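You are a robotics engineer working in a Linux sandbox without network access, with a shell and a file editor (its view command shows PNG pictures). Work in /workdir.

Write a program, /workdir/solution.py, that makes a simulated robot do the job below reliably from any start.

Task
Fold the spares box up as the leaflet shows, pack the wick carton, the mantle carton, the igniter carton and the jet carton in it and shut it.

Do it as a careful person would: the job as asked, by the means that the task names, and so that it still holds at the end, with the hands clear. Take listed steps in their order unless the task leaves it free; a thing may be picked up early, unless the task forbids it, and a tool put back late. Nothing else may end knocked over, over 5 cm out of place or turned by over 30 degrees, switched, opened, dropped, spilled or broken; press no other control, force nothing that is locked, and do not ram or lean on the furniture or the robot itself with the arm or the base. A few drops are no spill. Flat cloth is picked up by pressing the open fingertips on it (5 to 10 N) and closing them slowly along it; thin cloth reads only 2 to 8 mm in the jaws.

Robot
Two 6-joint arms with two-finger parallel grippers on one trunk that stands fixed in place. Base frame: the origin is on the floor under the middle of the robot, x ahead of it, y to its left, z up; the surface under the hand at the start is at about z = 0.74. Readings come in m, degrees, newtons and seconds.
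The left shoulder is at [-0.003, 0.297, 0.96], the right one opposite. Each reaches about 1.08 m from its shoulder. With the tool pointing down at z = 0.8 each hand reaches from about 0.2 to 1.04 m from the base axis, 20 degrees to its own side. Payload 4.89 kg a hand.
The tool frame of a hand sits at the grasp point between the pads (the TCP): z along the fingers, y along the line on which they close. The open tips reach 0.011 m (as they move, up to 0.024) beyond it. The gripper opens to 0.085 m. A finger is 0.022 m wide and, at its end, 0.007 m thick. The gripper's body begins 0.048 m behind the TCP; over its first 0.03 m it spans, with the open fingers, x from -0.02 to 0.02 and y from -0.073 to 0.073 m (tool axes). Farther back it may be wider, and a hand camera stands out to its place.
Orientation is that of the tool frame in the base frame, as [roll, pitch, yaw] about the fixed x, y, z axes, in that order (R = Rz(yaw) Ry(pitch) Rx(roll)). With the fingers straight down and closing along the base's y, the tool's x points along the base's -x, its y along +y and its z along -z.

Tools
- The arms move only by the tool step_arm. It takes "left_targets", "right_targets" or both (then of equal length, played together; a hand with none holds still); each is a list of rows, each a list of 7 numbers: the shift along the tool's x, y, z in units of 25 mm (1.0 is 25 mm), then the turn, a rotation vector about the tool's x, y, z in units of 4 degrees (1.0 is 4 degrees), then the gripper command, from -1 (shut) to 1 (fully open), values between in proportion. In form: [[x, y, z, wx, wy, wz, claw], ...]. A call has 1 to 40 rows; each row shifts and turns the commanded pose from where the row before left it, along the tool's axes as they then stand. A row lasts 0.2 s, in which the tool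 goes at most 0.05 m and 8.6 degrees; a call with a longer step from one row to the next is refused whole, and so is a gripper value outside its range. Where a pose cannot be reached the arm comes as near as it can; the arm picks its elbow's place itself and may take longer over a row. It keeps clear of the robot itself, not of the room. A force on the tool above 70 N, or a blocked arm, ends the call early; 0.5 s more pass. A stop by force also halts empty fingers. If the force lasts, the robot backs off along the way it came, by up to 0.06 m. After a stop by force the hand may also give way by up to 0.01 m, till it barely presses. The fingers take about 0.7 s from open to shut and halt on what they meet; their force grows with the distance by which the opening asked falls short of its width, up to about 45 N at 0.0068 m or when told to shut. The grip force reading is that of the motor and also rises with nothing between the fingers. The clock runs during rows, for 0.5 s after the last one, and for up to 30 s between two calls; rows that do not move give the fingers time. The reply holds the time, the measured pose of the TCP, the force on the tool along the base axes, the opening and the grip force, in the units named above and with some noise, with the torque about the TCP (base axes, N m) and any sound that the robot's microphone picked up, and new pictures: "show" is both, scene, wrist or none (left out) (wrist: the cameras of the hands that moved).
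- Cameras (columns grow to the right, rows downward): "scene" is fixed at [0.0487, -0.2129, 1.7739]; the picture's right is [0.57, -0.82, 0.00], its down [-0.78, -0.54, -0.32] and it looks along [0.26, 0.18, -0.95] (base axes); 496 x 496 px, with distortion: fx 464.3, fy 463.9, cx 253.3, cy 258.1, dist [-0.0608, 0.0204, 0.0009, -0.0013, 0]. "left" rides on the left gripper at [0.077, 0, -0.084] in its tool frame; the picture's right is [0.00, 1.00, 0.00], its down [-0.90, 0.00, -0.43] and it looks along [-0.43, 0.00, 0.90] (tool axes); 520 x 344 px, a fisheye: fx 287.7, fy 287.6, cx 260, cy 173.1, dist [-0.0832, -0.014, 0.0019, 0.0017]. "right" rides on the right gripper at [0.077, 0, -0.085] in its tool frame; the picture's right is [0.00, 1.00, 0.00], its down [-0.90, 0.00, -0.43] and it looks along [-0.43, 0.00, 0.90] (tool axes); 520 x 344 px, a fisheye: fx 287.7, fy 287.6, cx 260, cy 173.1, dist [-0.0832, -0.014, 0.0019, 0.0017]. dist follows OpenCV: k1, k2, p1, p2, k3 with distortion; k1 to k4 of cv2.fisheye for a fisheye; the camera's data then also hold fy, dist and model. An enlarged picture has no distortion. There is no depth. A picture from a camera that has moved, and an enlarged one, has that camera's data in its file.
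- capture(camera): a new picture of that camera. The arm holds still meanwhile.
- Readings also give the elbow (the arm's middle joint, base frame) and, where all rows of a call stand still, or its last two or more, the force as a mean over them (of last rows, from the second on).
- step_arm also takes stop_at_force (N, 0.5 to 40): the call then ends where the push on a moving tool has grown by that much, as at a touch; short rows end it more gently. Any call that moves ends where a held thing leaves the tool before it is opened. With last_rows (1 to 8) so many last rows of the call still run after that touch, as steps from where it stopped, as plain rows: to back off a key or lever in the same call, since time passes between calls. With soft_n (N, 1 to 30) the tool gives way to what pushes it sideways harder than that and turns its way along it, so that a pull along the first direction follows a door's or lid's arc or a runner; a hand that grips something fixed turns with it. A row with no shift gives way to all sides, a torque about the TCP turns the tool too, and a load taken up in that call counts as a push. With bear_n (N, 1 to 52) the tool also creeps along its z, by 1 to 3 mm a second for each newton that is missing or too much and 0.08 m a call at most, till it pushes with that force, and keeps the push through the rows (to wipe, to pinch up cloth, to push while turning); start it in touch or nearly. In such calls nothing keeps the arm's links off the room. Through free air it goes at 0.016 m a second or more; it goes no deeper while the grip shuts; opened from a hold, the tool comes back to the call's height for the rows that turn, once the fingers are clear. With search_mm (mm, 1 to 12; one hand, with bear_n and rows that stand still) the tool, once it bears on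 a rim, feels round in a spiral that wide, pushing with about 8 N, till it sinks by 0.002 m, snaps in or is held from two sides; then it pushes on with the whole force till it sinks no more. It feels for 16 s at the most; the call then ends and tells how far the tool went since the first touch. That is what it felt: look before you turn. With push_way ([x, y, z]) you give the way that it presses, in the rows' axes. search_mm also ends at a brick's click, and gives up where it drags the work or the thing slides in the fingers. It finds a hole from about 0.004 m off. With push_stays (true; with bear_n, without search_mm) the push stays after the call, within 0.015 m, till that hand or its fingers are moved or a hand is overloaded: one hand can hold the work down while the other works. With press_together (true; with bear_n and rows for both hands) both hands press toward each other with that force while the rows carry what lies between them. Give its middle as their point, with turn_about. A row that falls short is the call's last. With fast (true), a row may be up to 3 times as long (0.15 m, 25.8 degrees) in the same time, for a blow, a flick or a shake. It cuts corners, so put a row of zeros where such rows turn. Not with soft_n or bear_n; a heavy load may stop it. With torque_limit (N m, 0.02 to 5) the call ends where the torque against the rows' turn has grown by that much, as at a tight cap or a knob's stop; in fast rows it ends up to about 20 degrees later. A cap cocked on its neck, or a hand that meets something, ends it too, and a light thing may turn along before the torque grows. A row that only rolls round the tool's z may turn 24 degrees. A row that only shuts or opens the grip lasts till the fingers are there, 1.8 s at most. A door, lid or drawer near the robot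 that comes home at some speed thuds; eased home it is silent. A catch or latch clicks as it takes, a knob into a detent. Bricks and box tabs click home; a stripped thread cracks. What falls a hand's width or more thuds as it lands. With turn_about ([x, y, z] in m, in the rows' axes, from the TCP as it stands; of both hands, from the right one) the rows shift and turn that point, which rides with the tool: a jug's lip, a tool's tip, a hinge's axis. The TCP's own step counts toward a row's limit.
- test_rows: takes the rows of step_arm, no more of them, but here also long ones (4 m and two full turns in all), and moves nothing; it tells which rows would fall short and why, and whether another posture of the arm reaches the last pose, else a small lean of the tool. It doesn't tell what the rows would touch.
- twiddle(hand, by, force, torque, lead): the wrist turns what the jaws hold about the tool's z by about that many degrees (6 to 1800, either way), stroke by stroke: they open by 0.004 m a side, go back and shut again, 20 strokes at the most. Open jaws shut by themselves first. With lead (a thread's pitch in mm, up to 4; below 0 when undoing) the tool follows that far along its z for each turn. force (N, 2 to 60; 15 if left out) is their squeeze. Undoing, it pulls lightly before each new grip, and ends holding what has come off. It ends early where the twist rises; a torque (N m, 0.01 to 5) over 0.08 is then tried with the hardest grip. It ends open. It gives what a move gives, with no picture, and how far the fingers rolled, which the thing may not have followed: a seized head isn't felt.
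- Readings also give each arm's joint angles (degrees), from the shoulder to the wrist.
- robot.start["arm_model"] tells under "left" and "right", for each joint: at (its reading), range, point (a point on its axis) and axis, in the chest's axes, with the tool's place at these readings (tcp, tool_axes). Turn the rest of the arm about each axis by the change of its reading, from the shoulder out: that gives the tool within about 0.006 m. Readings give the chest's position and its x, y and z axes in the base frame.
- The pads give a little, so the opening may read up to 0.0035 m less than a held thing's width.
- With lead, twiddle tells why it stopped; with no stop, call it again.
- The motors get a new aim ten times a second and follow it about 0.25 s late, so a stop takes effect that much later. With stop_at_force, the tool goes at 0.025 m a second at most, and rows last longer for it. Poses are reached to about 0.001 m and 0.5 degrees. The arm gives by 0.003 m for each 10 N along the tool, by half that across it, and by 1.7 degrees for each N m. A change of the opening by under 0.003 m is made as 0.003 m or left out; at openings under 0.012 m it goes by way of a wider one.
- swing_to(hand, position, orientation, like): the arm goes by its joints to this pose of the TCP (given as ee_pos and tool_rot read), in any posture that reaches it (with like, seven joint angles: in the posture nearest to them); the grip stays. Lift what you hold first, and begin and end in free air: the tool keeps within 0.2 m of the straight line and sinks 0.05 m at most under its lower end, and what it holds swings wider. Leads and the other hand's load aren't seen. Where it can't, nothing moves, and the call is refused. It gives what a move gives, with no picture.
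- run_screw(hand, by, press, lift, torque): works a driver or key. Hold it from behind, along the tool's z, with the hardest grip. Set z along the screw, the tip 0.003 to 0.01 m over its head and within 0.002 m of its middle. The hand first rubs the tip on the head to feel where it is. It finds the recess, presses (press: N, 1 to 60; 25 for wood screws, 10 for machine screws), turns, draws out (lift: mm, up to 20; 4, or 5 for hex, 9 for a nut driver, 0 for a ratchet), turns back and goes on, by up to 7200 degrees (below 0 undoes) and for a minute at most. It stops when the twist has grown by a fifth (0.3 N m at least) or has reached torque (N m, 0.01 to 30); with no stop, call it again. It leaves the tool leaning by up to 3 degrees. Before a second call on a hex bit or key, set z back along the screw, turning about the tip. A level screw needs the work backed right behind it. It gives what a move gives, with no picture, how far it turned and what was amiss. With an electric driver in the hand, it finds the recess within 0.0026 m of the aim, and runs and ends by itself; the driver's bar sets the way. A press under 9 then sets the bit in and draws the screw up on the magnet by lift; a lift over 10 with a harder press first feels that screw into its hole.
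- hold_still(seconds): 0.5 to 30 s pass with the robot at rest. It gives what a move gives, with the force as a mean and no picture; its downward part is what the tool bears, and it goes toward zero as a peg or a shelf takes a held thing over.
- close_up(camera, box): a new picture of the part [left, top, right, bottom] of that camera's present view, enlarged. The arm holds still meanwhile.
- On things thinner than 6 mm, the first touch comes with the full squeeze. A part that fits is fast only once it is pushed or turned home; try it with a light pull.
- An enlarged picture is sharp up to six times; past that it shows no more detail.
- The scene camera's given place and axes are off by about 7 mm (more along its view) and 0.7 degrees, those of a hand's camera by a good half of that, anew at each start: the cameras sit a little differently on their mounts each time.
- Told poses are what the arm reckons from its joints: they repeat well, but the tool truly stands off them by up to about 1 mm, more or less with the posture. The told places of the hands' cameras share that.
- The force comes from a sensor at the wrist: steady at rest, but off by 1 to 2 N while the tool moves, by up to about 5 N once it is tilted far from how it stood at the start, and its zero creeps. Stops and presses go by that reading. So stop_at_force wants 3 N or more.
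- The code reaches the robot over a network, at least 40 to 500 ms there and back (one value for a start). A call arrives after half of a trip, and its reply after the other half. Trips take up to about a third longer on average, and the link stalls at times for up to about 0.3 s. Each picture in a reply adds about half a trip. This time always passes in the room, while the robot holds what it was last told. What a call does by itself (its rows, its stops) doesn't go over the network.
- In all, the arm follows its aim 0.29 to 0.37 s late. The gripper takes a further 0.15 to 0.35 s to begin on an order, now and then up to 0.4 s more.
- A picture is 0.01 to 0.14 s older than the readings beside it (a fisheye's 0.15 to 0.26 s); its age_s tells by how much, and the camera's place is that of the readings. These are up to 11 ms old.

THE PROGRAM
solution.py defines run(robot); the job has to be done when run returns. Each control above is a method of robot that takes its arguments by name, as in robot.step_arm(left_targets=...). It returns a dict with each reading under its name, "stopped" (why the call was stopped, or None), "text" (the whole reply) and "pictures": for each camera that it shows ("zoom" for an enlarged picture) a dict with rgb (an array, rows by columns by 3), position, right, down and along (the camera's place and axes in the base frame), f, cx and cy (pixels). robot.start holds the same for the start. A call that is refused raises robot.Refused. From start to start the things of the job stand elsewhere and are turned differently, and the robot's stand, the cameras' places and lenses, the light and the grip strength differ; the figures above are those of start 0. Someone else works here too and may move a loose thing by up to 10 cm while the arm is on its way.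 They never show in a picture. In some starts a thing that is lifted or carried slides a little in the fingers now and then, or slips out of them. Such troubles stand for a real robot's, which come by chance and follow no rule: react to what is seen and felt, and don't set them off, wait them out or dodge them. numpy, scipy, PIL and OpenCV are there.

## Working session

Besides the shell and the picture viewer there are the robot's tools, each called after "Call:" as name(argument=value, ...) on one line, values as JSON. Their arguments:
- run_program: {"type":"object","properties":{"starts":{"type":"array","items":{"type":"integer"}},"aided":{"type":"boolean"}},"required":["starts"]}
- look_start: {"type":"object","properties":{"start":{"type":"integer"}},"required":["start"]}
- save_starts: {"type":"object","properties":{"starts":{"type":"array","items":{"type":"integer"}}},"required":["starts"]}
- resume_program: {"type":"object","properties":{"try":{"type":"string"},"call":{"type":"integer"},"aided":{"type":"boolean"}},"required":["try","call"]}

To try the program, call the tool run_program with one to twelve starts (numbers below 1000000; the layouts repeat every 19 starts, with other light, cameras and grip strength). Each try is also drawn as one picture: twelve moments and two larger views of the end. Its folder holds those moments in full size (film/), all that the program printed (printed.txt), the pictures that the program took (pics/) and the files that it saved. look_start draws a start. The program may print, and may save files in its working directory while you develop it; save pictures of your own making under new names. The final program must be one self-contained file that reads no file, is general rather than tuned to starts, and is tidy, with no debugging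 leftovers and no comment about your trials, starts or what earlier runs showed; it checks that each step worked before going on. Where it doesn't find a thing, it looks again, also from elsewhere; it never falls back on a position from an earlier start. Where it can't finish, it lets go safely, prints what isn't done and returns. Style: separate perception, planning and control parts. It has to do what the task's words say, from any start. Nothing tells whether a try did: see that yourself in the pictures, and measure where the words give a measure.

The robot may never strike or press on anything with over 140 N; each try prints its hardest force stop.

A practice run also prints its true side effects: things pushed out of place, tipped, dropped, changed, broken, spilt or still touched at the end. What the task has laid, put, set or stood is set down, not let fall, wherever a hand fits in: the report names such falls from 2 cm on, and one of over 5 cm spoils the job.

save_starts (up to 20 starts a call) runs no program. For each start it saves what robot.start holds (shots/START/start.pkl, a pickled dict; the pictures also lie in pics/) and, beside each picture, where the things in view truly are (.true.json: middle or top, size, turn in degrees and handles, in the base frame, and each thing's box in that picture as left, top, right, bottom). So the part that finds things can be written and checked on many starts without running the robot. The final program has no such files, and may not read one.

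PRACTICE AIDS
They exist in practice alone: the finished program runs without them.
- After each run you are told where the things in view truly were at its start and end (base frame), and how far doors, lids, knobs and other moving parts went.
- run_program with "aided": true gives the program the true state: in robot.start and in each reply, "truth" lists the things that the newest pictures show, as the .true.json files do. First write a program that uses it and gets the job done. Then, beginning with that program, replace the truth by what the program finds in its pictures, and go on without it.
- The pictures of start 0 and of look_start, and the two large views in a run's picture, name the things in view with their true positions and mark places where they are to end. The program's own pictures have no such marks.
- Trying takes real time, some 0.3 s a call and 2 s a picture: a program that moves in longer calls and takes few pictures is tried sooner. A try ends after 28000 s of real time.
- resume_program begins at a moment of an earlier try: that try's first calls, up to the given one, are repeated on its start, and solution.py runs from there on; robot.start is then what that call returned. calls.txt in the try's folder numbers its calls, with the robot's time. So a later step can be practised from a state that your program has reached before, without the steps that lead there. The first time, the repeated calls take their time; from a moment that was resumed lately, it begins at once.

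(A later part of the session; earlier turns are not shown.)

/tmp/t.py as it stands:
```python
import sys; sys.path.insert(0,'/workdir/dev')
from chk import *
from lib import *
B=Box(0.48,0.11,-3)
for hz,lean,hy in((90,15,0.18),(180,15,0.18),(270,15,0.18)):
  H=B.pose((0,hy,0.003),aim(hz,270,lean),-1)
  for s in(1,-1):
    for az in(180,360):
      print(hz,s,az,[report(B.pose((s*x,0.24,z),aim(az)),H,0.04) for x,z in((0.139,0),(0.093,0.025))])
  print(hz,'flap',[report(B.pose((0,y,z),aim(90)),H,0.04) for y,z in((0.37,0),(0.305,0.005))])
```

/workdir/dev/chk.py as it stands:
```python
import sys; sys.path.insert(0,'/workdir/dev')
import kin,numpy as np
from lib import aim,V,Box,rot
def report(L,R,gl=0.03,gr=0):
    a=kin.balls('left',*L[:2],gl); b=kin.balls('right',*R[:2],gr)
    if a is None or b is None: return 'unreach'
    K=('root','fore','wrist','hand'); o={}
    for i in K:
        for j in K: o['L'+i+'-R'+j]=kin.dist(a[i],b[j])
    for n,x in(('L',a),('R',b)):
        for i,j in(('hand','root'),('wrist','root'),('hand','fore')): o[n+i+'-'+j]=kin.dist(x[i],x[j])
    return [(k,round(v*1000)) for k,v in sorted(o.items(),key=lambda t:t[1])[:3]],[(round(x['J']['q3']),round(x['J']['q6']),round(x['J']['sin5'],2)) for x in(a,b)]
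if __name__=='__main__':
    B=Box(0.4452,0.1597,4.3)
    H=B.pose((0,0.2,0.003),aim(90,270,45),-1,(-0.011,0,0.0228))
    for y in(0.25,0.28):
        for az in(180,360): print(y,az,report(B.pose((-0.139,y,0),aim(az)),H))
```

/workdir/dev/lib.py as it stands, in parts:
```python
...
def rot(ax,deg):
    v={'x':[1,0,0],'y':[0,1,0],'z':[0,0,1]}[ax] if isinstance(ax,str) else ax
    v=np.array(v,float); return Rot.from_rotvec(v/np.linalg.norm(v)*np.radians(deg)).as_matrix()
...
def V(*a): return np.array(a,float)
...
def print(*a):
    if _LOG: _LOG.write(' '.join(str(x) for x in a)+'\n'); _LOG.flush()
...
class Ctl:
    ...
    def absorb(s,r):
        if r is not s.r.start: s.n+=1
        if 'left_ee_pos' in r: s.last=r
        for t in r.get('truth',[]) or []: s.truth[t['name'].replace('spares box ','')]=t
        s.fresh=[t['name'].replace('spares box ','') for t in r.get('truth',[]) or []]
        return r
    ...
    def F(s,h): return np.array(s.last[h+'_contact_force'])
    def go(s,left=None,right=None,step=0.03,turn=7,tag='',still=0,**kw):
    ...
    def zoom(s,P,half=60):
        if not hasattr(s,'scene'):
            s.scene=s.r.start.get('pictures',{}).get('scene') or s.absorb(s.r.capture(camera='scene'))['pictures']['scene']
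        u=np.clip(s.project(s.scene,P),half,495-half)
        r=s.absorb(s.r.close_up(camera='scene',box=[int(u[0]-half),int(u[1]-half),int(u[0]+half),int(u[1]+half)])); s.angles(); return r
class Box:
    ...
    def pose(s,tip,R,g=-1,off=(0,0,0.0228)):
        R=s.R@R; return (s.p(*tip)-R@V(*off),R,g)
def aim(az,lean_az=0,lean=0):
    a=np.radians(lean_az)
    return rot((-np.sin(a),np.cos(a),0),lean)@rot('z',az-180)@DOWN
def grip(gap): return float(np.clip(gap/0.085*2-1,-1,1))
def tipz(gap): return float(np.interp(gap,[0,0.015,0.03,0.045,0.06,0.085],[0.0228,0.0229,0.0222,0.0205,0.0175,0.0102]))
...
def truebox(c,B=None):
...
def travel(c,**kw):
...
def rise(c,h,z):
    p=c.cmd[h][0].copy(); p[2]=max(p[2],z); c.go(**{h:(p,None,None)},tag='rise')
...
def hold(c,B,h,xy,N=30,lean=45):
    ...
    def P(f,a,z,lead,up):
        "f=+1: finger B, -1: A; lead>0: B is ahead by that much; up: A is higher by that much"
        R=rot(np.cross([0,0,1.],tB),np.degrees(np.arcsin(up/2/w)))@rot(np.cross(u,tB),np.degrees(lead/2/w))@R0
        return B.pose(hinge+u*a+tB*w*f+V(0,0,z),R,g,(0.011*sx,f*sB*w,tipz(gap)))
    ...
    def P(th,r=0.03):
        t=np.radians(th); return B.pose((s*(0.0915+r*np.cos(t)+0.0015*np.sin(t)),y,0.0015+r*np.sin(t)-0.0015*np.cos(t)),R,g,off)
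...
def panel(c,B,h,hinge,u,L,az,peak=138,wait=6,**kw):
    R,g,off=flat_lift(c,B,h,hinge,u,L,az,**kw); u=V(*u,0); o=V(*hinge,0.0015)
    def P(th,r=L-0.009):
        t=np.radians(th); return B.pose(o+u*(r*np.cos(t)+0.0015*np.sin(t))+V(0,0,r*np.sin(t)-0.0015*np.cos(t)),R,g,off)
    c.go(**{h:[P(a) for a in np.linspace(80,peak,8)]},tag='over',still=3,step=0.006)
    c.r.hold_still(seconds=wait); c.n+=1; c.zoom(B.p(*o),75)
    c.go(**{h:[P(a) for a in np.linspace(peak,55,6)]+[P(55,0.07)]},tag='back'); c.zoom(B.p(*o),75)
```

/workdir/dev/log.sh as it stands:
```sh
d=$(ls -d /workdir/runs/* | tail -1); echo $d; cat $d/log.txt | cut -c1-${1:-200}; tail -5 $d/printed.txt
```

```bash
cd /workdir && python3 /tmp/t.py 2>&1 | tail -5; sed -i 's/^from lib import \*/from lib import aim,V,Box,rot/' /tmp/t.py; python3 /tmp/t.py | cut -c1-330; tail -12 runs/025_start1/solution.py
```

```text
90 1 180 [([('Lhand-Rhand', 15), ('Lwrist-Rhand', 27), ('Lwrist-Rwrist', 28)], [(111, -9, np.float64(1.0)), (72, -140, np.float64(0.99))]), ([('Lhand-Rhand', -29), ('Lwrist-Rwrist', 32), ('Lwrist-Rhand', 33)], [(118, -9, np.float64(1.0)), (72, -140, np.float64(0.99))])]
90 1 360 [([('Lwrist-Rhand', 27), ('Lwrist-Rwrist', 28), ('Lhand-Rhand', 50)], [(111, 171, np.float64(1.0)), (72, -140, np.float64(0.99))]), ([('Lhand-Rhand', 5), ('Lwrist-Rwrist', 32), ('Lwrist-Rhand', 33)], [(118, 171, np.float64(1.0)), (72, -140, np.float64(0.99))])]
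90 -1 180 [([('Lhand-Rhand', 50), ('Lwrist-root', 63), ('Rhand-fore', 78)], [(156, -17, np.float64(1.0)), (72, -140, np.float64(0.99))]), ([('Lhand-Rhand', 5), ('Lhand-Rwrist', 75), ('Lwrist-Rwrist', 78)], [(148, -15, np.float64(1.0)), (72, -140, np.float64(0.99))])]
90 -1 360 [([('Lhand-Rhand', 15), ('Lwrist-root', 63), ('Rhand-fore', 78)], [(156, 163, np.float64(1.0)), (72, -140, np.float64(0.99))]), ([('Lhand-Rhand', -29), ('Lhand-Rwrist', 75), ('Lwrist-Rwrist', 78)], [(148, 165, np.float64(1.0)), (72, -140, np.float64(0.99))])]
90 flap [([('Lhand-Rhand', 55), ('Rhand-fore', 78), ('Lhand-fore', 80)], [(133, -118, np.float64(1.0)), (72, -140, np.float64(0.99))]), ([('Lhand-Rhand', -11), ('Rhand-fore', 78), ('Lwrist-Rhand', 79)], [(134, -110, np.float64(1.0)), (72, -140, np.float64(0.99))])]
180 1 180 [([('Lwrist-Rhand', 27), ('Lwrist-Rwrist', 28), ('Lhand-Rhand', 31)], [(111, -9, np.float64(1.0)), (72, -50, np.float64(0.99))]), ([('Lhand-Rhand', 18), ('Lwrist-Rwrist', 32), ('Lwrist-Rhand', 33)], [(118, -9, np.float64(1.0)), (72, -50, np.float64(0.99))])]
180 1 360 [([('Lwrist-Rhand', 27), ('Lwrist-Rwrist', 28), ('Lhand-Rhand', 61)], [(111, 171, np.float64(1.0)), (72, -50, np.float64(0.99))]), ([('Lhand-Rhand', 22), ('Lwrist-Rwrist', 32), ('Lwrist-Rhand', 33)], [(118, 171, np.float64(1.0)), (72, -50, np.float64(0.99))])]
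180 -1 180 [([('Lhand-Rhand', 32), ('Lwrist-root', 63), ('Rhand-fore', 78)], [(156, -17, np.float64(1.0)), (72, -50, np.float64(0.99))]), ([('Lhand-Rhand', -5), ('Lhand-Rwrist', 75), ('Lwrist-Rwrist', 78)], [(148, -15, np.float64(1.0)), (72, -50, np.float64(0.99))])]
180 -1 360 [([('Lhand-Rhand', 31), ('Lwrist-root', 63), ('Rhand-fore', 78)], [(156, 163, np.float64(1.0)), (72, -50, np.float64(0.99))]), ([('Lhand-Rhand', -5), ('Lhand-Rwrist', 75), ('Lwrist-Rwrist', 78)], [(148, 165, np.float64(1.0)), (72, -50, np.float64(0.99))])]
180 flap [([('Rhand-fore', 78), ('Lhand-fore', 80), ('Lhand-Rhand', 81)], [(133, -118, np.float64(1.0)), (72, -50, np.float64(0.99))]), ([('Lhand-Rhand', 19), ('Rhand-fore', 78), ('Lhand-fore', 80)], [(134, -110, np.float64(1.0)), (72, -50, np.float64(0.99))])]
270 1 180 [([('Lwrist-Rhand', 27), ('Lwrist-Rwrist', 28), ('Lhand-Rhand', 30)], [(111, -9, np.float64(1.0)), (72, 40, np.float64(0.99))]), ([('Lhand-Rhand', 8), ('Lwrist-Rwrist', 32), ('Lwrist-Rhand', 33)], [(118, -9, np.float64(1.0)), (72, 40, np.float64(0.99))])]
270 1 360 [([('Lwrist-Rhand', 27), ('Lwrist-Rwrist', 28), ('Lhand-Rhand', 59)], [(111, 171, np.float64(1.0)), (72, 40, np.float64(0.99))]), ([('Lhand-Rhand', 23), ('Lwrist-Rwrist', 32), ('Lwrist-Rhand', 33)], [(118, 171, np.float64(1.0)), (72, 40, np.float64(0.99))])]
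270 -1 180 [([('Lhand-Rhand', 59), ('Lwrist-root', 63), ('Rhand-fore', 78)], [(156, -17, np.float64(1.0)), (72, 40, np.float64(0.99))]), ([('Lhand-Rhand', 23), ('Lhand-Rwrist', 75), ('Lwrist-Rwrist', 78)], [(148, -15, np.float64(1.0)), (72, 40, np.float64(0.99))])]
270 -1 360 [([('Lhand-Rhand', 30), ('Lwrist-root', 63), ('Rhand-fore', 78)], [(156, 163, np.float64(1.0)), (72, 40, np.float64(0.99))]), ([('Lhand-Rhand', 8), ('Lhand-Rwrist', 75), ('Lwrist-Rwrist', 78)], [(148, 165, np.float64(1.0)), (72, 40, np.float64(0.99))])]
270 flap [([('Rhand-fore', 78), ('Lhand-fore', 80), ('Lhand-Rhand', 91)], [(133, -118, np.float64(1.0)), (72, 40, np.float64(0.99))]), ([('Lhand-Rhand', 26), ('Rhand-fore', 78), ('Lhand-fore', 80)], [(134, -110, np.float64(1.0)), (72, 40, np.float64(0.99))])]
    print(r['text']); print([k for k in r])
    park(c,B,'right'); Z(); park(c,B,'left'); B=truebox(c,B)
    hold(c,B,'right',(0,0.02),N=15,lean=35); B=truebox(c,B)
    ear(c,B,'left',-1,1,peak=142,start=-60); B=truebox(c,B)
    travel(c,left=B.pose((0,0.2,0.12),aim(180)))
    ear(c,B,'left',1,1,peak=142,start=-50); B=truebox(c,B)
    park(c,B,'right'); travel(c,left=B.pose((0,0.35,0.2),aim(180))); B=truebox(c,B)
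    hold(c,B,'left',(0,0.26),N=42,lean=45); B=truebox(c,B)
    for s in(1,-1):
        travel(c,right=B.pose((0,0.05,0.15),aim(180)))
        panel(c,B,h,(s*0.0865,0.215),(s,0),0.0335,180,peak=150,N=14,hA=0.005,gap=0.03); B=truebox(c,B)
        rise(c,h,0.88)
```

```bash
cd /workdir && cat >> dev/lib.py <<'E'
HB=V(0,0.0965,0.0015)
def weigh(c,h):
    c.absorb(c.r.hold_still(seconds=2)); return c.F(h)
def relocate(c,B,B2,h='right',s=-1):
    R=aim(90); P=lambda b,z,g:b.pose((s*0.0915,0,z),R,g)
    travel(c,**{h:P(B,0.1,grip(0.03))}); c.go(**{h:P(B,0.01,grip(0.03))},still=2,step=0.02)
    c.go(**{h:(None,None,-1)},still=5,tag='pinch'); c.go(**{h:P(B2,0.0105,-1)},still=3,step=0.01,turn=3,tag='slide')
    c.go(**{h:(None,None,grip(0.03))},still=4); rise(c,h,0.88)
def swing(c,B,wait=6):
    R=aim(270); g=grip(0.04); off=(-0.011,0,tipz(0.04))
    def S(a,d): return B.pose(HB+rot('x',-a)@V(0,-0.1947+d,0.012),R,g,off)
    travel(c,right=B.pose((0,-0.115,0.1),R,g,off)); c.go(right=S(0,-0.01),still=2); c.go(right=S(0,0.003),step=0.004,still=2,tag='touch')
    c.go(right=[S(x,0.003) for x in np.linspace(2,91,30)],step=0.008,still=2,tag='swing')
    c.r.hold_still(seconds=wait); c.n+=1
    c.go(right=[S(a,0.003) for a in range(85,30,-5)]+[S(35,-0.03)],step=0.008,still=2,tag='release')
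def hold2(c,B,h,xy,R,N=30,above=0.12):
    off=(0,0,0.0228)
    travel(c,**{h:B.pose((*xy,above),R,-1,off)},tag='hold above')
    c.go(**{h:B.pose((*xy,0.012),R,-1,off)},still=3,tag='hold low'); F0=c.F(h); d=0.0
    for i in range(5):
        c.go(**{h:B.pose((*xy,0.003-d),R,-1,off)},still=3,step=0.003,tag='hold'); f=(c.F(h)-F0)[2]
        if f>N-3: break
        d+=min((N-f)/2*0.001,0.008)
    f=c.F(h)-F0; c.go(**{h:(c.cmd[h][0]+V(f[0]/2.6,f[1]/3,0)*0.001,None,None)},still=2,tag='relax')
SIZE={'wick':(0.1,0.026),'mantle':(0.056,0.044),'igniter':(0.058,0.032),'jet':(0.044,0.036)}
SPOT={'wick':(0.005,0.01),'mantle':(0.033,-0.042),'igniter':(0.0,0.056),'jet':(-0.03,-0.043)}
def pack(c,B,k,h='right'):
    t=c.truth[k+' carton']; w=SIZE[k][1]; yaw=(t['yaw']-90)%180+90; C=Box(*t['centre'][:2],yaw-180); R=aim(180); go=grip(w+0.02); o=(0,0,tipz(w))
    travel(c,**{h:C.pose((0,0,0.1),R,go,o)}); c.go(**{h:C.pose((0,0,0.0135),R,go,o)},still=2,step=0.02); F0=weigh(c,h)
    r=c.go(**{h:(None,None,grip(w-0.002))},still=5,tag='grip'); c.go(**{h:C.pose((0,0,0.1),R,None,o)},still=2)
    print('  ',k,'weight',weigh(c,h)-F0,r[h+'_grip_force'],r[h+'_finger_gap'])
    travel(c,**{h:B.pose((*SPOT[k],0.1),R,None,o)}); c.go(**{h:B.pose((*SPOT[k],0.006),R,None,o)},still=2,step=0.02,tag='put')
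    c.go(**{h:(None,None,grip(w+0.007))},still=4); rise(c,h,0.87)
E
cat > solution.py <<'E'
import sys; sys.path.insert(0,'/workdir/dev')
from lib import *
def run(robot):
    c=Ctl(robot); B=Box(0.4457,0.1597,3.85)
    Z=lambda:c.zoom(B.p(0,0.05,0.05),80)
    rise(c,'left',0.9); travel(c,left=B.pose((0,0.35,0.2),aim(180))); travel(c,right=B.pose((0,-0.2,0.2),aim(180)))
    c.absorb(robot.capture(camera='scene')); B=truebox(c,B)
    B2=Box(0.47,0.11,-3); relocate(c,B,B2); travel(c,right=B.pose((0,-0.2,0.2),aim(180))); B=truebox(c,B2)
    hold(c,B,'left',(0,0.27),N=25,lean=45); swing(c,B); Z()
    rise(c,'right',1.0); hold2(c,B,'right',(0,0.185),aim(270,270,15),N=35,above=0.24); Z()
    p,R,=c.cmd['left']; c.go(left=(p+V(0,0.05,0.12),None,None)); travel(c,left=B.pose((0,0.35,0.15),aim(180))); Z()
    travel(c,left=B.pose((-0.13,0.3,0.12),aim(180)))
    panel(c,B,'left',(-0.0865,0.235),(-1,0),0.0335,180,peak=100,wait=1,N=14,hA=0.005,gap=0.03)
    rise(c,'left',0.88); travel(c,left=B.pose((0,0.35,0.15),aim(270))); travel(c,left=B.pose((0.13,0.3,0.12),aim(360)))
    panel(c,B,'left',(0.0865,0.235),(1,0),0.0335,360,peak=100,wait=1,N=14,hA=0.005,gap=0.03)
    rise(c,'left',0.88); travel(c,left=B.pose((0,0.37,0.15),aim(220)))
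    panel(c,B,'left',(0,0.3198),(0,1),0.032,90,peak=178,wait=6,N=14,hA=0.005,gap=0.03)
    rise(c,'left',0.88); travel(c,left=B.pose((0,0.37,0.15),aim(180)))
    RL=aim(270,90,30); RR=aim(270,270,0); off=(-0.011,0,0.0228)
    PL=lambda a,d=0:B.pose(HB+rot('x',a)@V(0,0.17,0.0015+d),RL,-1,off)
    PR=lambda a,d=0:B.pose(HB+rot('x',-a)@V(0,-0.12,0.0015+d),RR,-1,(0.011,0,0.0228))
    travel(c,left=PL(0,0.1)); c.go(left=PL(0,0.0),still=2)
    rise(c,'right',1.0); Z(); a0=c.truth['back wall']['now']
    travel(c,right=PR(a0+50)); c.go(right=[PR(a0+20),PR(a0-3)],step=0.01,still=2); Z()
    c.go(left=[PL(a) for a in np.linspace(0,a0,15)],right=[PR(a) for a in np.linspace(a0-3,0,15)],still=2,tag='rock')
    c.go(left=[PL(a) for a in np.linspace(a0,a0+20,6)],still=2)
    c.go(left=(c.cmd['left'][0]+V(0,0.05,0.1),None,None),right=(c.cmd['right'][0]+V(0,0,0.15),None,None),tag='up')
    travel(c,left=B.pose((0,0.4,0.28),aim(180))); travel(c,right=B.pose((0,-0.3,0.2),aim(180))); B=truebox(c,B)
    c.absorb(robot.capture(camera='right'))
    for k in('igniter','wick','mantle','jet'): pack(c,B,k)
    travel(c,right=B.pose((0,-0.25,0.25),aim(180))); B=truebox(c,B)
E
echo ok
```

```text
ok
```

Call:
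resume_program(try="025_start1", call=151, aided=true)

```text
start 1: the program crashed; ended at 499 s after 63 calls; force stops 0; side effects: spares box lid is still touched; picture: runs/034_start1/film.png
truly, at the start (base frame, m): spares box middle [0.446, 0.158, 0.741], turned 5.0 degrees; wick carton middle [0.553, -0.18, 0.759], turned -86.0 degrees; spares box inside top [0.446, 0.16, 0.743], turned 5.0 degrees; mantle carton middle [0.486, -0.184, 0.759], turned -86.0 degrees; igniter carton middle [0.414, -0.189, 0.759], turned -86.0 degrees; jet carton middle [0.346, -0.194, 0.759], turned -86.0 degrees; spares box right back ear middle [0.548, 0.283, 0.741], turned to 0.0 degrees (shut 90.0, open 0.0); spares box right side middle [0.558, 0.167, 0.741], turned to 0.0 degrees (shut 90.0, open 0.0); spares box back wall middle [0.437, 0.275, 0.741], turned to -0.0 degrees (shut 90.0, open 0.0); spares box right lid wing middle [0.53, 0.397, 0.741], turned to 0.0 degrees (shut 90.0, open 0.0); spares box right front ear middle [0.567, 0.049, 0.741], turned to 0.0 degrees (shut 90.0, open 0.0); spares box lid middle [0.428, 0.386, 0.741], turned to 0.0 degrees (shut 90.0, open 0.0); spares box front wall middle [0.455, 0.041, 0.741], turned to -0.0 degrees (shut 90.0, open 0.0); spares box wall top middle [0.457, 0.018, 0.741], turned to 0.0 degrees (shut 90.0, open 0.0); spares box left back ear middle [0.326, 0.265, 0.741], turned to 0.0 degrees (shut 90.0, open 0.0); spares box left side middle [0.335, 0.149, 0.741], turned to 0.0 degrees (shut 90.0, open 0.0)
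truly, at the end (base frame, m): spares box middle [0.471, 0.129, 0.797], turned -4.0 degrees; wick carton middle [0.553, -0.18, 0.759], turned -86.0 degrees; spares box inside top [0.471, 0.131, 0.797], turned -4.0 degrees; mantle carton middle [0.486, -0.184, 0.759], turned -86.0 degrees; igniter carton middle [0.414, -0.189, 0.759], turned -86.0 degrees; jet carton middle [0.346, -0.194, 0.759], turned -86.0 degrees; spares box right lid wing middle [0.587, 0.336, 0.742], turned to 0.1 degrees (shut 90.0, open 0.0); spares box lid middle [0.484, 0.34, 0.741], turned to 0.0 degrees (shut 90.0, open 0.0); spares box back wall middle [0.477, 0.228, 0.741], turned to 35.1 degrees (shut 90.0, open 0.0); spares box right back ear middle [0.545, 0.214, 0.759], turned to 84.7 degrees (shut 90.0, open 0.0); spares box left back ear middle [0.408, 0.222, 0.759], turned to 84.9 degrees (shut 90.0, open 0.0); spares box left lid wing middle [0.388, 0.348, 0.754], turned to 53.2 degrees (shut 90.0, open 0.0); spares box lid flap middle [0.491, 0.447, 0.742], turned to 0.1 degrees (shut 90.0, open 0.0); spares box right side middle [0.563, 0.135, 0.814], turned to 89.9 degrees (shut 90.0, open 0.0); spares box left side middle [0.381, 0.146, 0.814], turned to 90.1 degrees (shut 90.0, open 0.0); spares box inner wall middle [0.467, 0.067, 0.866], turned to 86.7 degrees (shut 90.0, open 0.0)
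truly, parts that move: spares box right back ear turns from 90 (shut) to 0 (open) degrees: 0 at the start, 0 to 84.8 on the way, 84.7 at the end; spares box right side turns from 90 (shut) to 0 (open) degrees: 0 at the start, 0 to 90 on the way, 89.9 at the end; spares box back wall turns from 90 (shut) to 0 (open) degrees: -0 at the start, -0.4 to 35.3 on the way, 35.1 at the end; spares box right lid wing turns from 90 (shut) to 0 (open) degrees: 0 at the start, 0 to 0.1 on the way, 0.1 at the end; spares box right front ear turns from 90 (shut) to 0 (open) degrees: 0 at the start, 0 to 90 on the way, 89.5 at the end; spares box lid turns from 90 (shut) to 0 (open) degrees: 0 at the start, 0 to 0.3 on the way, 0 at the end; spares box front wall turns from 90 (shut) to 0 (open) degrees: -0 at the start, -0 to 90.6 on the way, 89.3 at the end; spares box wall top turns from 90 (shut) to 0 (open) degrees: 0 at the start, 0 to 92.4 on the way, 92.3 at the end
Traceback (most recent call last):
  File "solution.py", line 15, in run
    panel(c,B,'left',(0.0865,0.235),(1,0),0.0335,360,peak=100,wait=1,N=14,hA=0.005,gap=0.03)
    ~~~~~^^^^^^^^^^^^^^^^^^^^^^^^^^^^^^^^^^^^^^^^^^^^^^^^^^^^^^^^^^^^^^^^^^^^^^^^^^^^^^^^^^^
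  File "/workdir/dev/lib.py", line 205, in panel
    R,g,off=flat_lift(c,B,h,hinge,u,L,az,**kw); u=V(*u,0); o=V(*hinge,0.0015)
            ~~~~~~~~~^^^^^^^^^^^^^^^^^^^^^^^^^
  File "/workdir/dev/lib.py", line 157, in flat_lift
    c.go(**{h:[P(-1,reach(z),z+z0,-ld,z) for z in np.linspace(0,hA+0.001,7)[1:]]},still=2,tag='A up')
    ~~~~^^^^^^^^^^^^^^^^^^^^^^^^^^^^^^^^^^^^^^^^^^^^^^^^^^^^^^^^^^^^^^^^^^^^^^^^^^^^^^^^^^^^^^^^^^^^^
  File "/workdir/dev/lib.py", line 51, in go
    if cl<0: raise RuntimeError(f'collision {tag} {i} {cl}')
             ^^^^^^^^^^^^^^^^^^^^^^^^^^^^^^^^^^^^^^^^^^^^^^^
RuntimeError: collision A up 4 -0.0026796446856244133
```

```bash
cd /workdir && bash dev/log.sh 170 | grep -v '^\[\]\|^\[rise\|^\[above\|^\[low\|^\[hold [al]'
```

```text
/workdir/runs/034_start1
     RF=90 LF=90 FW=89 WT=92 IW=87 [([0.445, 0.16, 0.742], 4.0, 0)]
   box [0.4451 0.1597] 4.0 2
[pinch] #9 r: e=(0.0,-0.8,-0.3) a=0.2 F=(-0.7,0.1,0.7) g=3   
[slide] #10 r: e=(0.5,0.0,0.5) a=0.2 F=(-0.8,-0.1,0.0) g=3   
     RS=90 LS=90 RF=90 LF=90 FW=89 WT=92 IW=87 [([0.47, 0.111, 0.742], -3.0, 0)]
   box [0.4703 0.1111] -3.14 4
[hold] #17 l: e=(-0.7,0.1,3.3) a=0.4 F=(-1.2,-3.2,11.3) g=0   
[hold] #18 l: e=(-0.7,0.3,7.6) a=0.7 F=(-3.7,-5.1,26.6) g=0   
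[relax] #19 l: e=(0.5,1.2,7.7) a=0.6 F=(-0.4,-3.7,26.4) g=0   
[touch] #22 r: e=(-0.1,-3.2,0.6) a=0.4 F=(-2.0,-8.7,1.9) g=40 | lF=(0.0,-3.2,25.9)   
[swing] #24 r: e=(-0.1,-0.2,3.5) a=0.1 F=(-3.3,-1.1,5.8) g=40 | lF=(-0.1,-3.4,25.9)   
[release] #26 r: e=(0.1,-0.2,0.5) a=0.1 F=(-0.5,-0.1,0.0) g=40 | lF=(-0.4,-3.4,26.4)   
     RF=90 LF=90 FW=89 WT=92 IW=87 BW=35 [([0.471, 0.129, 0.797], -3.0, 35)]
[hold] #31 r: e=(0.8,0.8,2.5) a=0.2 F=(-1.2,-0.5,5.0) g=0 | lF=(-0.1,-3.4,26.0)   
[hold] #32 r: e=(0.8,0.8,10.2) a=0.2 F=(-4.1,-3.6,18.0) g=0 | lF=(0.3,-2.8,25.1)   
[hold] #33 r: e=(0.8,0.8,18.0) a=0.2 F=(-7.0,-7.2,33.2) g=0 | lF=(0.9,-2.7,24.3)   
[relax] #34 r: e=(2.9,3.2,18.1) a=0.7 F=(-2.9,-1.9,31.9) g=0 | lF=(0.6,-2.8,24.5)   
     RS=90 LS=90 RB=85 LB=85 IW=87 BW=35 [([0.471, 0.129, 0.797], -3.0, 35)]
     RS=90 LS=90 RB=85 LB=85 IW=87 BW=35 [([0.471, 0.129, 0.797], -3.0, 35)]
[down] #42 l: e=(-0.3,0.3,2.3) a=0.1 F=(-4.0,-0.9,10.0) g=30 | rF=(-3.1,-2.0,32.1)   
[in-5.0] #43 l: e=(-4.5,0.3,-1.5) a=1.1 F=(-15.2,-0.5,1.4) g=30 | rF=(-2.8,-2.1,32.1)   
[A up] #44 l: e=(-3.6,0.3,-1.8) a=1.0 F=(-13.6,1.6,0.0) g=30 | rF=(-1.6,-2.2,31.8)   
[swap] #45 l: e=(-3.3,0.2,-1.7) a=1.1 F=(-13.1,0.6,0.2) g=30 | rF=(0.3,-1.5,31.4)   
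[arc] #46 l: e=(-2.6,0.2,-0.5) a=0.9 F=(-11.3,-0.3,3.4) g=30 | rF=(2.3,0.0,30.6)   
[over] #47 l: e=(-1.1,0.0,-0.4) a=0.2 F=(-6.9,-0.1,4.2) g=30 | rF=(2.3,0.1,30.7)   
     RS=90 LS=90 RB=85 LB=85 IW=87 BW=35 LW=96 [([0.471, 0.129, 0.797], -4.0, 35)]
[back] #50 l: e=(0.1,-0.5,-1.0) a=0.3 F=(0.0,-1.2,0.0) g=30 | rF=(2.1,-0.3,30.7)   
     RS=90 LS=90 RB=85 LB=85 IW=87 BW=35 LW=53 [([0.471, 0.129, 0.797], -4.0, 35)]
[down] #57 l: e=(2.0,3.0,16.9) a=0.9 F=(-0.1,-0.4,0.4) g=30 | rF=(2.0,0.0,30.9)   
[in-5.0] #58 l: e=(1.4,2.9,16.8) a=0.9 F=(0.4,-0.7,0.5) g=30 | rF=(1.8,0.0,31.1)   
[in-8.0] #59 l: e=(1.2,2.9,17.1) a=0.9 F=(0.3,-0.7,0.3) g=30 | rF=(1.8,0.0,31.0)   
[in-11.0] #60 l: e=(1.6,2.7,17.1) a=0.9 F=(0.3,-0.9,0.4) g=30 | rF=(1.7,0.0,31.2)   
[in-14.0] #61 l: e=(1.5,3.3,17.5) a=0.9 F=(-0.2,-0.5,0.2) g=30 | rF=(1.7,0.1,31.0)   
[in-17.0] #62 l: e=(0.8,3.3,17.0) a=0.9 F=(-0.2,-0.7,0.1) g=30 | rF=(1.9,0.1,31.0)   
[in-20.0] #63 l: e=(1.4,3.1,17.2) a=0.9 F=(0.0,-0.7,0.0) g=30 | rF=(1.7,0.1,31.2)   
    ~~~~^^^^^^^^^^^^^^^^^^^^^^^^^^^^^^^^^^^^^^^^^^^^^^^^^^^^^^^^^^^^^^^^^^^^^^^^^^^^^^^^^^^^^^^^^^^^^
  File "/workdir/dev/lib.py", line 51, in go
    if cl<0: raise RuntimeError(f'collision {tag} {i} {cl}')
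             ^^^^^^^^^^^^^^^^^^^^^^^^^^^^^^^^^^^^^^^^^^^^^^^
RuntimeError: collision A up 4 -0.0026796446856244133
```

```bash
cd /workdir && bash dev/log.sh 250 | grep -A7 'back\] #50'; grep -n '' runs/034_start1/calls.txt | sed -n '200,210p'
```

```text
[back] #50 l: e=(0.1,-0.5,-1.0) a=0.3 F=(0.0,-1.2,0.0) g=30 | rF=(2.1,-0.3,30.7)   
     RS=90 LS=90 RB=85 LB=85 IW=87 BW=35 LW=53 [([0.471, 0.129, 0.797], -4.0, 35)]
[rise] #52 l: e=(0.5,-0.4,-0.3) a=0.2 F=(0.0,-0.6,0.3) g=30 | rF=(2.7,-0.1,30.3)   
[] #53 l: e=(0.1,0.7,0.5) a=0.4 F=(-0.2,-1.3,-0.3) g=0 | rF=(2.0,0.1,31.0)   
[] #54 l: e=(0.1,-0.5,0.4) a=0.3 F=(-0.2,-0.6,0.4) g=0 | rF=(1.8,-0.1,31.1)   
[above] #55 l: e=(-0.5,6.2,2.8) a=0.8 F=(0.0,-0.7,0.3) g=30 | rF=(1.5,0.3,31.2)   
[low] #56 l: e=(1.6,2.6,17.3) a=0.8 F=(-0.2,-0.5,0.4) g=30 | rF=(2.0,0.3,30.8)   
[down] #57 l: e=(2.0,3.0,16.9) a=0.9 F=(-0.1,-0.4,0.4) g=30 | rF=(2.0,0.0,30.9)   
200:200 469.7 s close_up
201:201 472.6 s step_arm
202:202 472.9 s close_up
203:203 474.5 s step_arm
204:204 478.9 s step_arm
205:205 483.4 s step_arm
206:206 485.0 s step_arm
207:207 486.6 s step_arm
208:208 488.4 s step_arm
209:209 490.5 s step_arm
210:210 492.2 s step_arm
```

```bash
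cd /workdir && python3 - <<'E'
s=open('solution.py').read()
a=s.index("    rise(c,'left',0.9); travel(c,left=B.pose((0,0.35,0.2)"); b=s.index("    panel(c,B,'left',(0.0865")
s=s[:a]+"""    B=Box(0.4705,0.1111,-3.6); hold2(c,B,'right',(-0.008,0.18),aim(270,270,15),N=35,above=0.02)
    travel(c,left=B.pose((0,0.37,0.15),aim(180))); travel(c,left=B.pose((0.13,0.33,0.12),aim(180)))
"""+s[b:].replace("0.0335,360","0.0335,180")
open('solution.py','w').write(s)
E
```

```text
(no output)
```

Call:
resume_program(try="034_start1", call=203, aided=true)

```text
start 1: the program ran to its end; ended at 725 s after 99 calls; force stops 0; side effects: none; picture: runs/035_start1/film.png
truly, at the start (base frame, m): spares box middle [0.446, 0.158, 0.741], turned 5.0 degrees; wick carton middle [0.553, -0.18, 0.759], turned -86.0 degrees; spares box inside top [0.446, 0.16, 0.743], turned 5.0 degrees; mantle carton middle [0.486, -0.184, 0.759], turned -86.0 degrees; igniter carton middle [0.414, -0.189, 0.759], turned -86.0 degrees; jet carton middle [0.346, -0.194, 0.759], turned -86.0 degrees; spares box right back ear middle [0.548, 0.283, 0.741], turned to 0.0 degrees (shut 90.0, open 0.0); spares box right side middle [0.558, 0.167, 0.741], turned to 0.0 degrees (shut 90.0, open 0.0); spares box back wall middle [0.437, 0.275, 0.741], turned to -0.0 degrees (shut 90.0, open 0.0); spares box right lid wing middle [0.53, 0.397, 0.741], turned to 0.0 degrees (shut 90.0, open 0.0); spares box right front ear middle [0.567, 0.049, 0.741], turned to 0.0 degrees (shut 90.0, open 0.0); spares box lid middle [0.428, 0.386, 0.741], turned to 0.0 degrees (shut 90.0, open 0.0); spares box front wall middle [0.455, 0.041, 0.741], turned to -0.0 degrees (shut 90.0, open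 0.0); spares box wall top middle [0.457, 0.018, 0.741], turned to 0.0 degrees (shut 90.0, open 0.0); spares box left back ear middle [0.326, 0.265, 0.741], turned to 0.0 degrees (shut 90.0, open 0.0); spares box left side middle [0.335, 0.149, 0.741], turned to 0.0 degrees (shut 90.0, open 0.0)
truly, at the end (base frame, m): spares box middle [0.467, 0.108, 0.741], turned -3.0 degrees; wick carton middle [0.473, 0.121, 0.768], turned 0.0 degrees; spares box inside top [0.467, 0.109, 0.743], turned -3.0 degrees; mantle carton middle [0.481, -0.039, 0.748], turned 4.0 degrees; igniter carton middle [0.464, 0.117, 0.751], turned -9.0 degrees; jet carton middle [0.435, 0.066, 0.751], turned -3.0 degrees; spares box lid flap middle [0.482, 0.386, 0.867], turned to 100.9 degrees (shut 90.0, open 0.0); spares board middle [0.448, -0.187, 0.745], turned -86.0 degrees; spares box wall top middle [0.462, 0.014, 0.782], turned to 92.2 degrees (shut 90.0, open 0.0); spares box front wall middle [0.462, 0.011, 0.762], turned to 89.3 degrees (shut 90.0, open 0.0); spares box inner wall middle [0.462, 0.018, 0.762], turned to 86.8 degrees (shut 90.0, open 0.0); spares box lid middle [0.478, 0.318, 0.809], turned to -1.7 degrees (shut 90.0, open 0.0); spares box left front ear middle [0.396, 0.018, 0.762], turned to 89.5 degrees (shut 90.0, open 0.0); spares box right front ear middle [0.528, 0.011, 0.762], turned to 89.5 degrees (shut 90.0, open 0.0); spares box right lid wing middle [0.576, 0.309, 0.82], turned to 45.3 degrees (shut 90.0, open 0.0); spares box left lid wing middle [0.382, 0.319, 0.821], turned to 53.2 degrees (shut 90.0, open 0.0)
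truly, parts that move: spares box right back ear turns from 90 (shut) to 0 (open) degrees: 0 at the start, 0 to 84.8 on the way, 84.2 at the end; spares box right side turns from 90 (shut) to 0 (open) degrees: 0 at the start, 0 to 90 on the way, 89.9 at the end; spares box back wall turns from 90 (shut) to 0 (open) degrees: -0 at the start, -0.4 to 35.3 on the way, 31.8 at the end; spares box right lid wing turns from 90 (shut) to 0 (open) degrees: 0 at the start, 0 to 82 on the way, 45.3 at the end; spares box right front ear turns from 90 (shut) to 0 (open) degrees: 0 at the start, 0 to 90 on the way, 89.5 at the end; spares box lid turns from 90 (shut) to 0 (open) degrees: 0 at the start, -1.7 to 0.3 on the way, -1.7 at the end; spares box front wall turns from 90 (shut) to 0 (open) degrees: -0 at the start, -0 to 90.6 on the way, 89.3 at the end; spares box wall top turns from 90 (shut) to 0 (open) degrees: 0 at the start, 0 to 92.4 on the way, 92.2 at the end
```

```bash
cd /workdir && bash dev/log.sh 170 | grep -v '^\[\]\|^\[rise\|^\[above\|^\[low\|^\[hold [al]'
```

```text
/workdir/runs/035_start1
[hold] #3 r: e=(-1.9,-0.9,2.3) a=0.4 F=(0.4,0.6,10.0) g=0   
[hold] #4 r: e=(-2.0,-0.9,10.0) a=0.4 F=(-2.2,-2.7,23.4) g=0   
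[hold] #5 r: e=(-2.0,-0.9,15.2) a=0.4 F=(-4.3,-4.8,33.3) g=0   
[relax] #6 r: e=(-0.5,0.7,15.2) a=0.4 F=(-0.9,0.1,34.0) g=0   
[down] #11 l: e=(2.1,-0.0,2.2) a=0.3 F=(2.9,-0.6,4.8) g=30 | rF=(-0.7,0.4,33.9)   
[in-5.0] #12 l: e=(1.2,0.7,1.0) a=0.3 F=(2.2,-2.1,4.2) g=30 | rF=(-0.8,0.4,33.7)   
[in-8.0] #13 l: e=(2.5,0.7,0.9) a=0.3 F=(3.7,-1.8,3.9) g=30 | rF=(-0.8,0.2,33.8)   
[in-11.0] #14 l: e=(4.5,0.4,1.0) a=0.8 F=(12.8,-1.1,1.6) g=30 | rF=(-1.0,0.1,34.4)   
[in-11.6] #15 l: e=(5.1,0.3,1.0) a=0.9 F=(13.2,-1.1,1.6) g=30 | rF=(-1.2,0.3,34.2)   
[A up] #16 l: e=(5.0,0.3,0.8) a=1.3 F=(14.2,-4.8,-0.5) g=30 | rF=(-1.4,0.4,34.4)   
[swap] #17 l: e=(5.0,0.8,0.9) a=1.2 F=(14.4,-2.7,0.4) g=30 | rF=(-2.6,0.3,34.7)   
[arc] #18 l: e=(4.4,1.1,0.7) a=1.0 F=(10.6,0.8,1.7) g=30 | rF=(-3.4,0.5,34.8)   
[over] #19 cl=12 l: e=(2.5,0.7,1.2) a=0.4 F=(6.0,0.3,3.1) g=30 | rF=(-3.3,0.4,34.6)   
     RS=90 LS=90 RB=85 LB=85 IW=87 BW=35 LW=53 RW=82 [([0.468, 0.126, 0.797], -3.0, 35)]
[back] #23 cl=12 l: e=(0.6,-0.4,-0.5) a=0.4 F=(-0.4,-0.4,-0.3) g=30 | rF=(-3.3,0.7,34.3)   
     RS=90 LS=90 RB=85 LB=85 IW=87 BW=35 LW=53 RW=45 [([0.468, 0.126, 0.796], -3.0, 35)]
[down] #29 l: e=(0.8,1.1,2.4) a=0.3 F=(-0.9,2.4,6.6) g=30 | rF=(-3.0,0.8,34.1)   
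[in-5.0] #30 l: e=(0.7,2.7,0.1) a=0.4 F=(-0.1,7.7,1.3) g=30 | rF=(-3.2,0.3,34.5)   
[in-7.6] #31 l: e=(0.8,4.9,0.2) a=0.8 F=(-0.1,14.9,0.7) g=30 | rF=(-3.3,-0.1,34.8)   
[A up] #32 l: e=(0.4,4.6,0.1) a=1.0 F=(0.0,15.2,0.4) g=30 | rF=(-3.3,-0.2,34.8)   
[swap] #33 l: e=(0.6,5.5,0.1) a=1.2 F=(1.9,18.1,0.1) g=30 | rF=(-4.0,-2.8,35.3)   
[arc] #34 l: e=(1.3,2.8,2.7) a=0.4 F=(1.8,9.6,6.2) g=30 | rF=(-3.6,-2.4,34.8)   
[over] #35 l: e=(0.3,-0.7,3.1) a=0.3 F=(-0.3,0.2,9.1) g=30 | rF=(-3.5,-2.0,34.6)   
     RS=90 LS=90 RB=85 LB=85 IW=87 BW=35 FL=172 LW=53 RW=45 [([0.468, 0.125, 0.796], -3.0, 35)]
[back] #38 l: e=(0.2,-0.1,-0.2) a=0.2 F=(0.3,-0.6,0.3) g=30 | rF=(-3.6,-2.4,34.6)   
     RS=90 LS=90 RB=85 LB=85 IW=87 BW=35 FL=103 LW=53 RW=45 [([0.468, 0.125, 0.796], -3.0, 35)]
     RS=90 LS=90 RB=85 LB=85 WT=92 BW=35 FL=103 LW=53 RW=45 [([0.468, 0.125, 0.796], -3.0, 35)]
     RS=90 LS=90 RF=90 LF=90 FW=89 WT=92 IW=87 FL=103 RW=45 [([0.468, 0.123, 0.793], -3.0, 32)]
[rock] #49 l: e=(0.9,0.9,-0.2) a=0.4 F=(0.0,-1.8,0.5) g=0 r: e=(0.8,1.4,0.1) a=0.3 F=(-0.9,-0.4,3.5) g=0   
[up] #51 l: e=(0.3,0.5,0.5) a=0.4 F=(0.2,-2.3,0.9) g=0 r: e=(0.2,0.1,-0.8) a=0.4 F=(-0.3,-0.1,0.3) g=0   
     RF=90 LF=90 FW=89 WT=92 IW=87 LID=-2 FL=101 LW=53 RW=45 [([0.467, 0.107, 0.741], -3.0, 0)]
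   box [0.467  0.1073] -3.0 2
[grip] #59 r: e=(0.3,-0.2,0.2) a=0.3 F=(-0.3,-0.5,0.7) g=32   
   igniter weight [ 0.1 -0.2 -1.1] 3.9 0.0316
[+] #63 r: e=(0.2,-0.1,0.1) a=0.2 F=(0.3,-0.4,-0.1) g=30   
[put] #64 r: e=(0.4,-0.0,0.3) a=0.2 F=(-0.2,-0.4,0.1) g=30   
[grip] #70 r: e=(0.5,0.2,-0.4) a=0.3 F=(-0.8,-0.2,0.4) g=26   
   wick weight [ 0.4 -0.1 -0.7] 4.1 0.026
[put] #74 r: e=(0.4,0.8,13.6) a=0.5 F=(-2.5,-3.1,29.7) g=26   
[grip] #80 r: e=(-0.5,0.7,0.4) a=0.5 F=(-0.2,-0.2,0.3) g=44   
   mantle weight [-0.2 -0.5 -0.9] 4.0 0.044
[+] #84 r: e=(-0.3,-0.1,0.3) a=0.2 F=(-0.7,-1.0,0.3) g=42   
[put] #85 r: e=(0.0,-0.1,-0.2) a=0.4 F=(-0.3,-0.1,0.3) g=42   
[grip] #91 r: e=(-0.2,-0.2,0.4) a=0.1 F=(0.0,-0.3,0.5) g=36   
   jet weight [-0.3 -0.3 -0.9] 4.0 0.036
[put] #95 r: e=(-0.1,-0.2,0.5) a=0.2 F=(-0.4,-0.3,-0.3) g=36   
     RF=90 LF=90 FW=89 WT=92 IW=87 LID=-2 FL=101 LW=53 RW=45 [([0.467, 0.108, 0.741], -3.0, 0)]
   box [0.467  0.1078] -3.0 2
```

```bash
cd /workdir
cat > /tmp/t.py <<'E'
import sys; sys.path.insert(0,'/workdir/dev')
from chk import *
from lib import aim,V,Box,rot
import numpy as np
B=Box(0.467,0.1078,-3); HB=V(0,0.0965,0.0015)
def Q(a,r=0.14,d=0.018):
    b=min(a,90); return HB+rot('x',b)@V(0,0.0406,0)+rot('x',a)@V(0,r,d)
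for ls,laz,raz in((1,180,180),(1,360,180),(-1,180,180),(-1,180,360),(1,330,180)):
  print(ls,laz,raz)
  for a,lean in((32,35),(64,20),(90,0),(115,-25),(140,-10),(165,0)):
    P=lambda s,az:B.pose(Q(a)+V(s*0.099,0,0),rot('x',-lean)@aim(az))
    r=report(P(ls,laz),P(-ls,raz),0,0); print('  ',a,lean,r if r=='unreach' else (r[0][:2],[(x[0],x[1],float(x[2])) for x in r[1]]))
E
python3 /tmp/t.py
```

```text
1 180 180
   32 35 unreach
   64 20 ([('Lfore-Rhand', -1), ('Lwrist-Rwrist', -1)], [(112, -11, 0.94), (37, -63, 0.99)])
   90 0 ([('Lwrist-Rwrist', -3), ('Lwrist-Rhand', -2)], [(104, 8, 1.0), (82, -55, 1.0)])
   115 -25 ([('Lwrist-Rwrist', 21), ('Lwrist-Rhand', 22)], [(92, 26, 0.92), (113, -47, 0.95)])
   140 -10 ([('Lwrist-Rwrist', 15), ('Lwrist-Rhand', 15)], [(96, 23, 0.99), (111, -46, 0.99)])
   165 0 ([('Lwrist-Rwrist', 11), ('Lwrist-Rhand', 12)], [(102, 20, 1.0), (109, -48, 1.0)])
1 360 180
   32 35 unreach
   64 20 ([('Lfore-Rhand', -1), ('Lwrist-Rwrist', -1)], [(112, 169, 0.94), (37, -63, 0.99)])
   90 0 ([('Lwrist-Rwrist', -3), ('Lwrist-Rhand', -2)], [(104, -172, 1.0), (82, -55, 1.0)])
   115 -25 ([('Lwrist-Rwrist', 21), ('Lwrist-Rhand', 22)], [(92, -154, 0.92), (113, -47, 0.95)])
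   140 -10 ([('Lwrist-Rwrist', 15), ('Lwrist-Rhand', 15)], [(96, -157, 0.99), (111, -46, 0.99)])
   165 0 ([('Lwrist-Rwrist', 11), ('Lwrist-Rhand', 12)], [(102, -160, 1.0), (109, -48, 1.0)])
-1 180 180
   32 35 unreach
   64 20 unreach
   90 0 ([('Lhand-Rhand', 27), ('Lwrist-Rwrist', 53)], [(130, 13, 1.0), (58, -43, 1.0)])
   115 -25 ([('Lhand-Rhand', 27), ('Lwrist-Rwrist', 36)], [(115, 37, 0.94), (91, -35, 0.93)])
   140 -10 ([('Lhand-Rhand', 27), ('Lwrist-Rwrist', 35)], [(121, 32, 0.99), (89, -34, 0.99)])
   165 0 ([('Lhand-Rhand', 27), ('Lwrist-Rwrist', 38)], [(128, 29, 1.0), (87, -35, 1.0)])
-1 180 360
   32 35 unreach
   64 20 unreach
   90 0 ([('Lwrist-Rwrist', 53), ('Lhand-Rwrist', 54)], [(130, 13, 1.0), (58, 137, 1.0)])
   115 -25 ([('Lwrist-Rwrist', 36), ('Lhand-Rwrist', 37)], [(115, 37, 0.94), (91, 145, 0.93)])
   140 -10 ([('Lwrist-Rwrist', 35), ('Lhand-Rwrist', 36)], [(121, 32, 0.99), (89, 146, 0.99)])
   165 0 ([('Lwrist-Rwrist', 38), ('Lhand-Rwrist', 39)], [(128, 29, 1.0), (87, 145, 1.0)])
1 330 180
   32 35 unreach
   64 20 ([('Lfore-Rhand', -1), ('Lwrist-Rwrist', -1)], [(112, 139, 0.94), (37, -63, 0.99)])
   90 0 ([('Lwrist-Rwrist', -3), ('Lwrist-Rhand', -2)], [(104, 158, 1.0), (82, -55, 1.0)])
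   115 -25 ([('Lwrist-Rwrist', 21), ('Lwrist-Rhand', 22)], [(92, 176, 0.92), (113, -47, 0.95)])
   140 -10 ([('Lwrist-Rwrist', 15), ('Lwrist-Rhand', 15)], [(96, 173, 0.99), (111, -46, 0.99)])
   165 0 ([('Lwrist-Rwrist', 11), ('Lwrist-Rhand', 12)], [(102, 170, 1.0), (109, -48, 1.0)])
```

```bash
cd /workdir
cat > solution.py <<'E'
import sys; sys.path.insert(0,'/workdir/dev')
from lib import *
def run(robot):
    c=Ctl(robot); B=Box(0.467,0.1078,-3.0)
    Z=lambda:c.zoom(B.p(0,0.02,0.06),70)
    G=0.072; g=grip(G); tz=tipz(G); TAU=30
    def lid(a,r,d): return HB+rot('x',min(a,90))@V(0,0.0406,0)+rot('x',a)@V(0,r,d)
    RK=lambda s:aim(90,90-90*s,TAU)
    def inb(s,P,xo=0.112,tx=-0.011): return B.pose(P+V(s*(xo-G*np.cos(np.radians(TAU))),0,0),RK(s),g,(tx,-s*G/2,tz))
    def outb(s,a,xo,dz=0,dy=0): return B.pose(lid(a,0.158,0.025)+V(s*xo,dy,dz),RK(s),g,(0,s*G/2,tz))
    RP=aim(180,180,15)
    travel(c,right=B.pose((-0.03,-0.093,0.1),RP,grip(0.03)),left=inb(1,V(0,0.34,0.22))); c.go(right=B.pose((-0.03,-0.093,0.027),RP,grip(0.03)),still=2,step=0.015)
    c.go(right=(None,None,-1),still=5,tag='pinch')
    c.go(left=inb(1,lid(25,0.1842,-0.0015)+V(0,0.02,-0.015)),still=2); Z()
    c.go(left=[inb(1,lid(a,0.1842,-0.0015)+V(0,0,-0.015)) for a in np.linspace(25,90,16)]+[inb(1,lid(a,0.169,-0.0015)) for a in np.linspace(90,124,10)],step=0.01,still=2,tag='push'); Z()
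    top=lid(127,0.1827,-0.0015)
    c.go(left=[inb(1,top),outb(1,127,0.112)],step=0.004,still=2,tag='ridge'); Z()
    c.go(right=(None,None,grip(0.02)),still=4); c.go(right=[B.pose((-0.036,-0.093,0.05),RP,None),B.pose((-0.06,-0.16,0.07),RP,None),B.pose((-0.14,-0.16,0.2),RP,None)],still=2); Z()
    travel(c,right=outb(-1,127,0.14,0.04)); c.go(right=outb(-1,127,0.112,0.002),still=2,step=0.01); Z()
    for x in(0.1,0.092,0.086,0.082):
        c.go(left=outb(1,127,x),right=outb(-1,127,x,0.002),step=0.003,still=2,tag=f'sq{x}'); Z()
    for a in(132,137,142,147):
        k=(a-127)/20*-0.003
        c.go(left=outb(1,a,x,0,k),right=outb(-1,a,x,0.002,k),step=0.004,still=2,tag=f'a{a}'); Z()
    c.go(left=outb(1,a,0.112,0,k),right=outb(-1,a,0.112,0.002,k),step=0.004,still=2,tag='rel'); Z()
    c.go(right=outb(-1,a,0.15,0.05,k),still=2)
    for a in(150,160,168,174,178,181,183):
        c.go(left=inb(1,lid(a,0.168,-0.0015)),step=0.004,still=2,tag=f'a{a}'); Z()
        if c.F('left')[2]>13: break
    c.r.hold_still(seconds=3); c.n+=1
    c.go(left=[inb(1,lid(a,0.168,-0.0015)) for a in(175,165,150)],step=0.004,still=2,tag='release'); Z()
    travel(c,left=B.pose((0,0.3,0.25),aim(180)),right=B.pose((0,-0.3,0.25),aim(180))); Z()
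    c.r.hold_still(seconds=30); c.n+=1; Z()
E
echo ok
```

```text
ok
```

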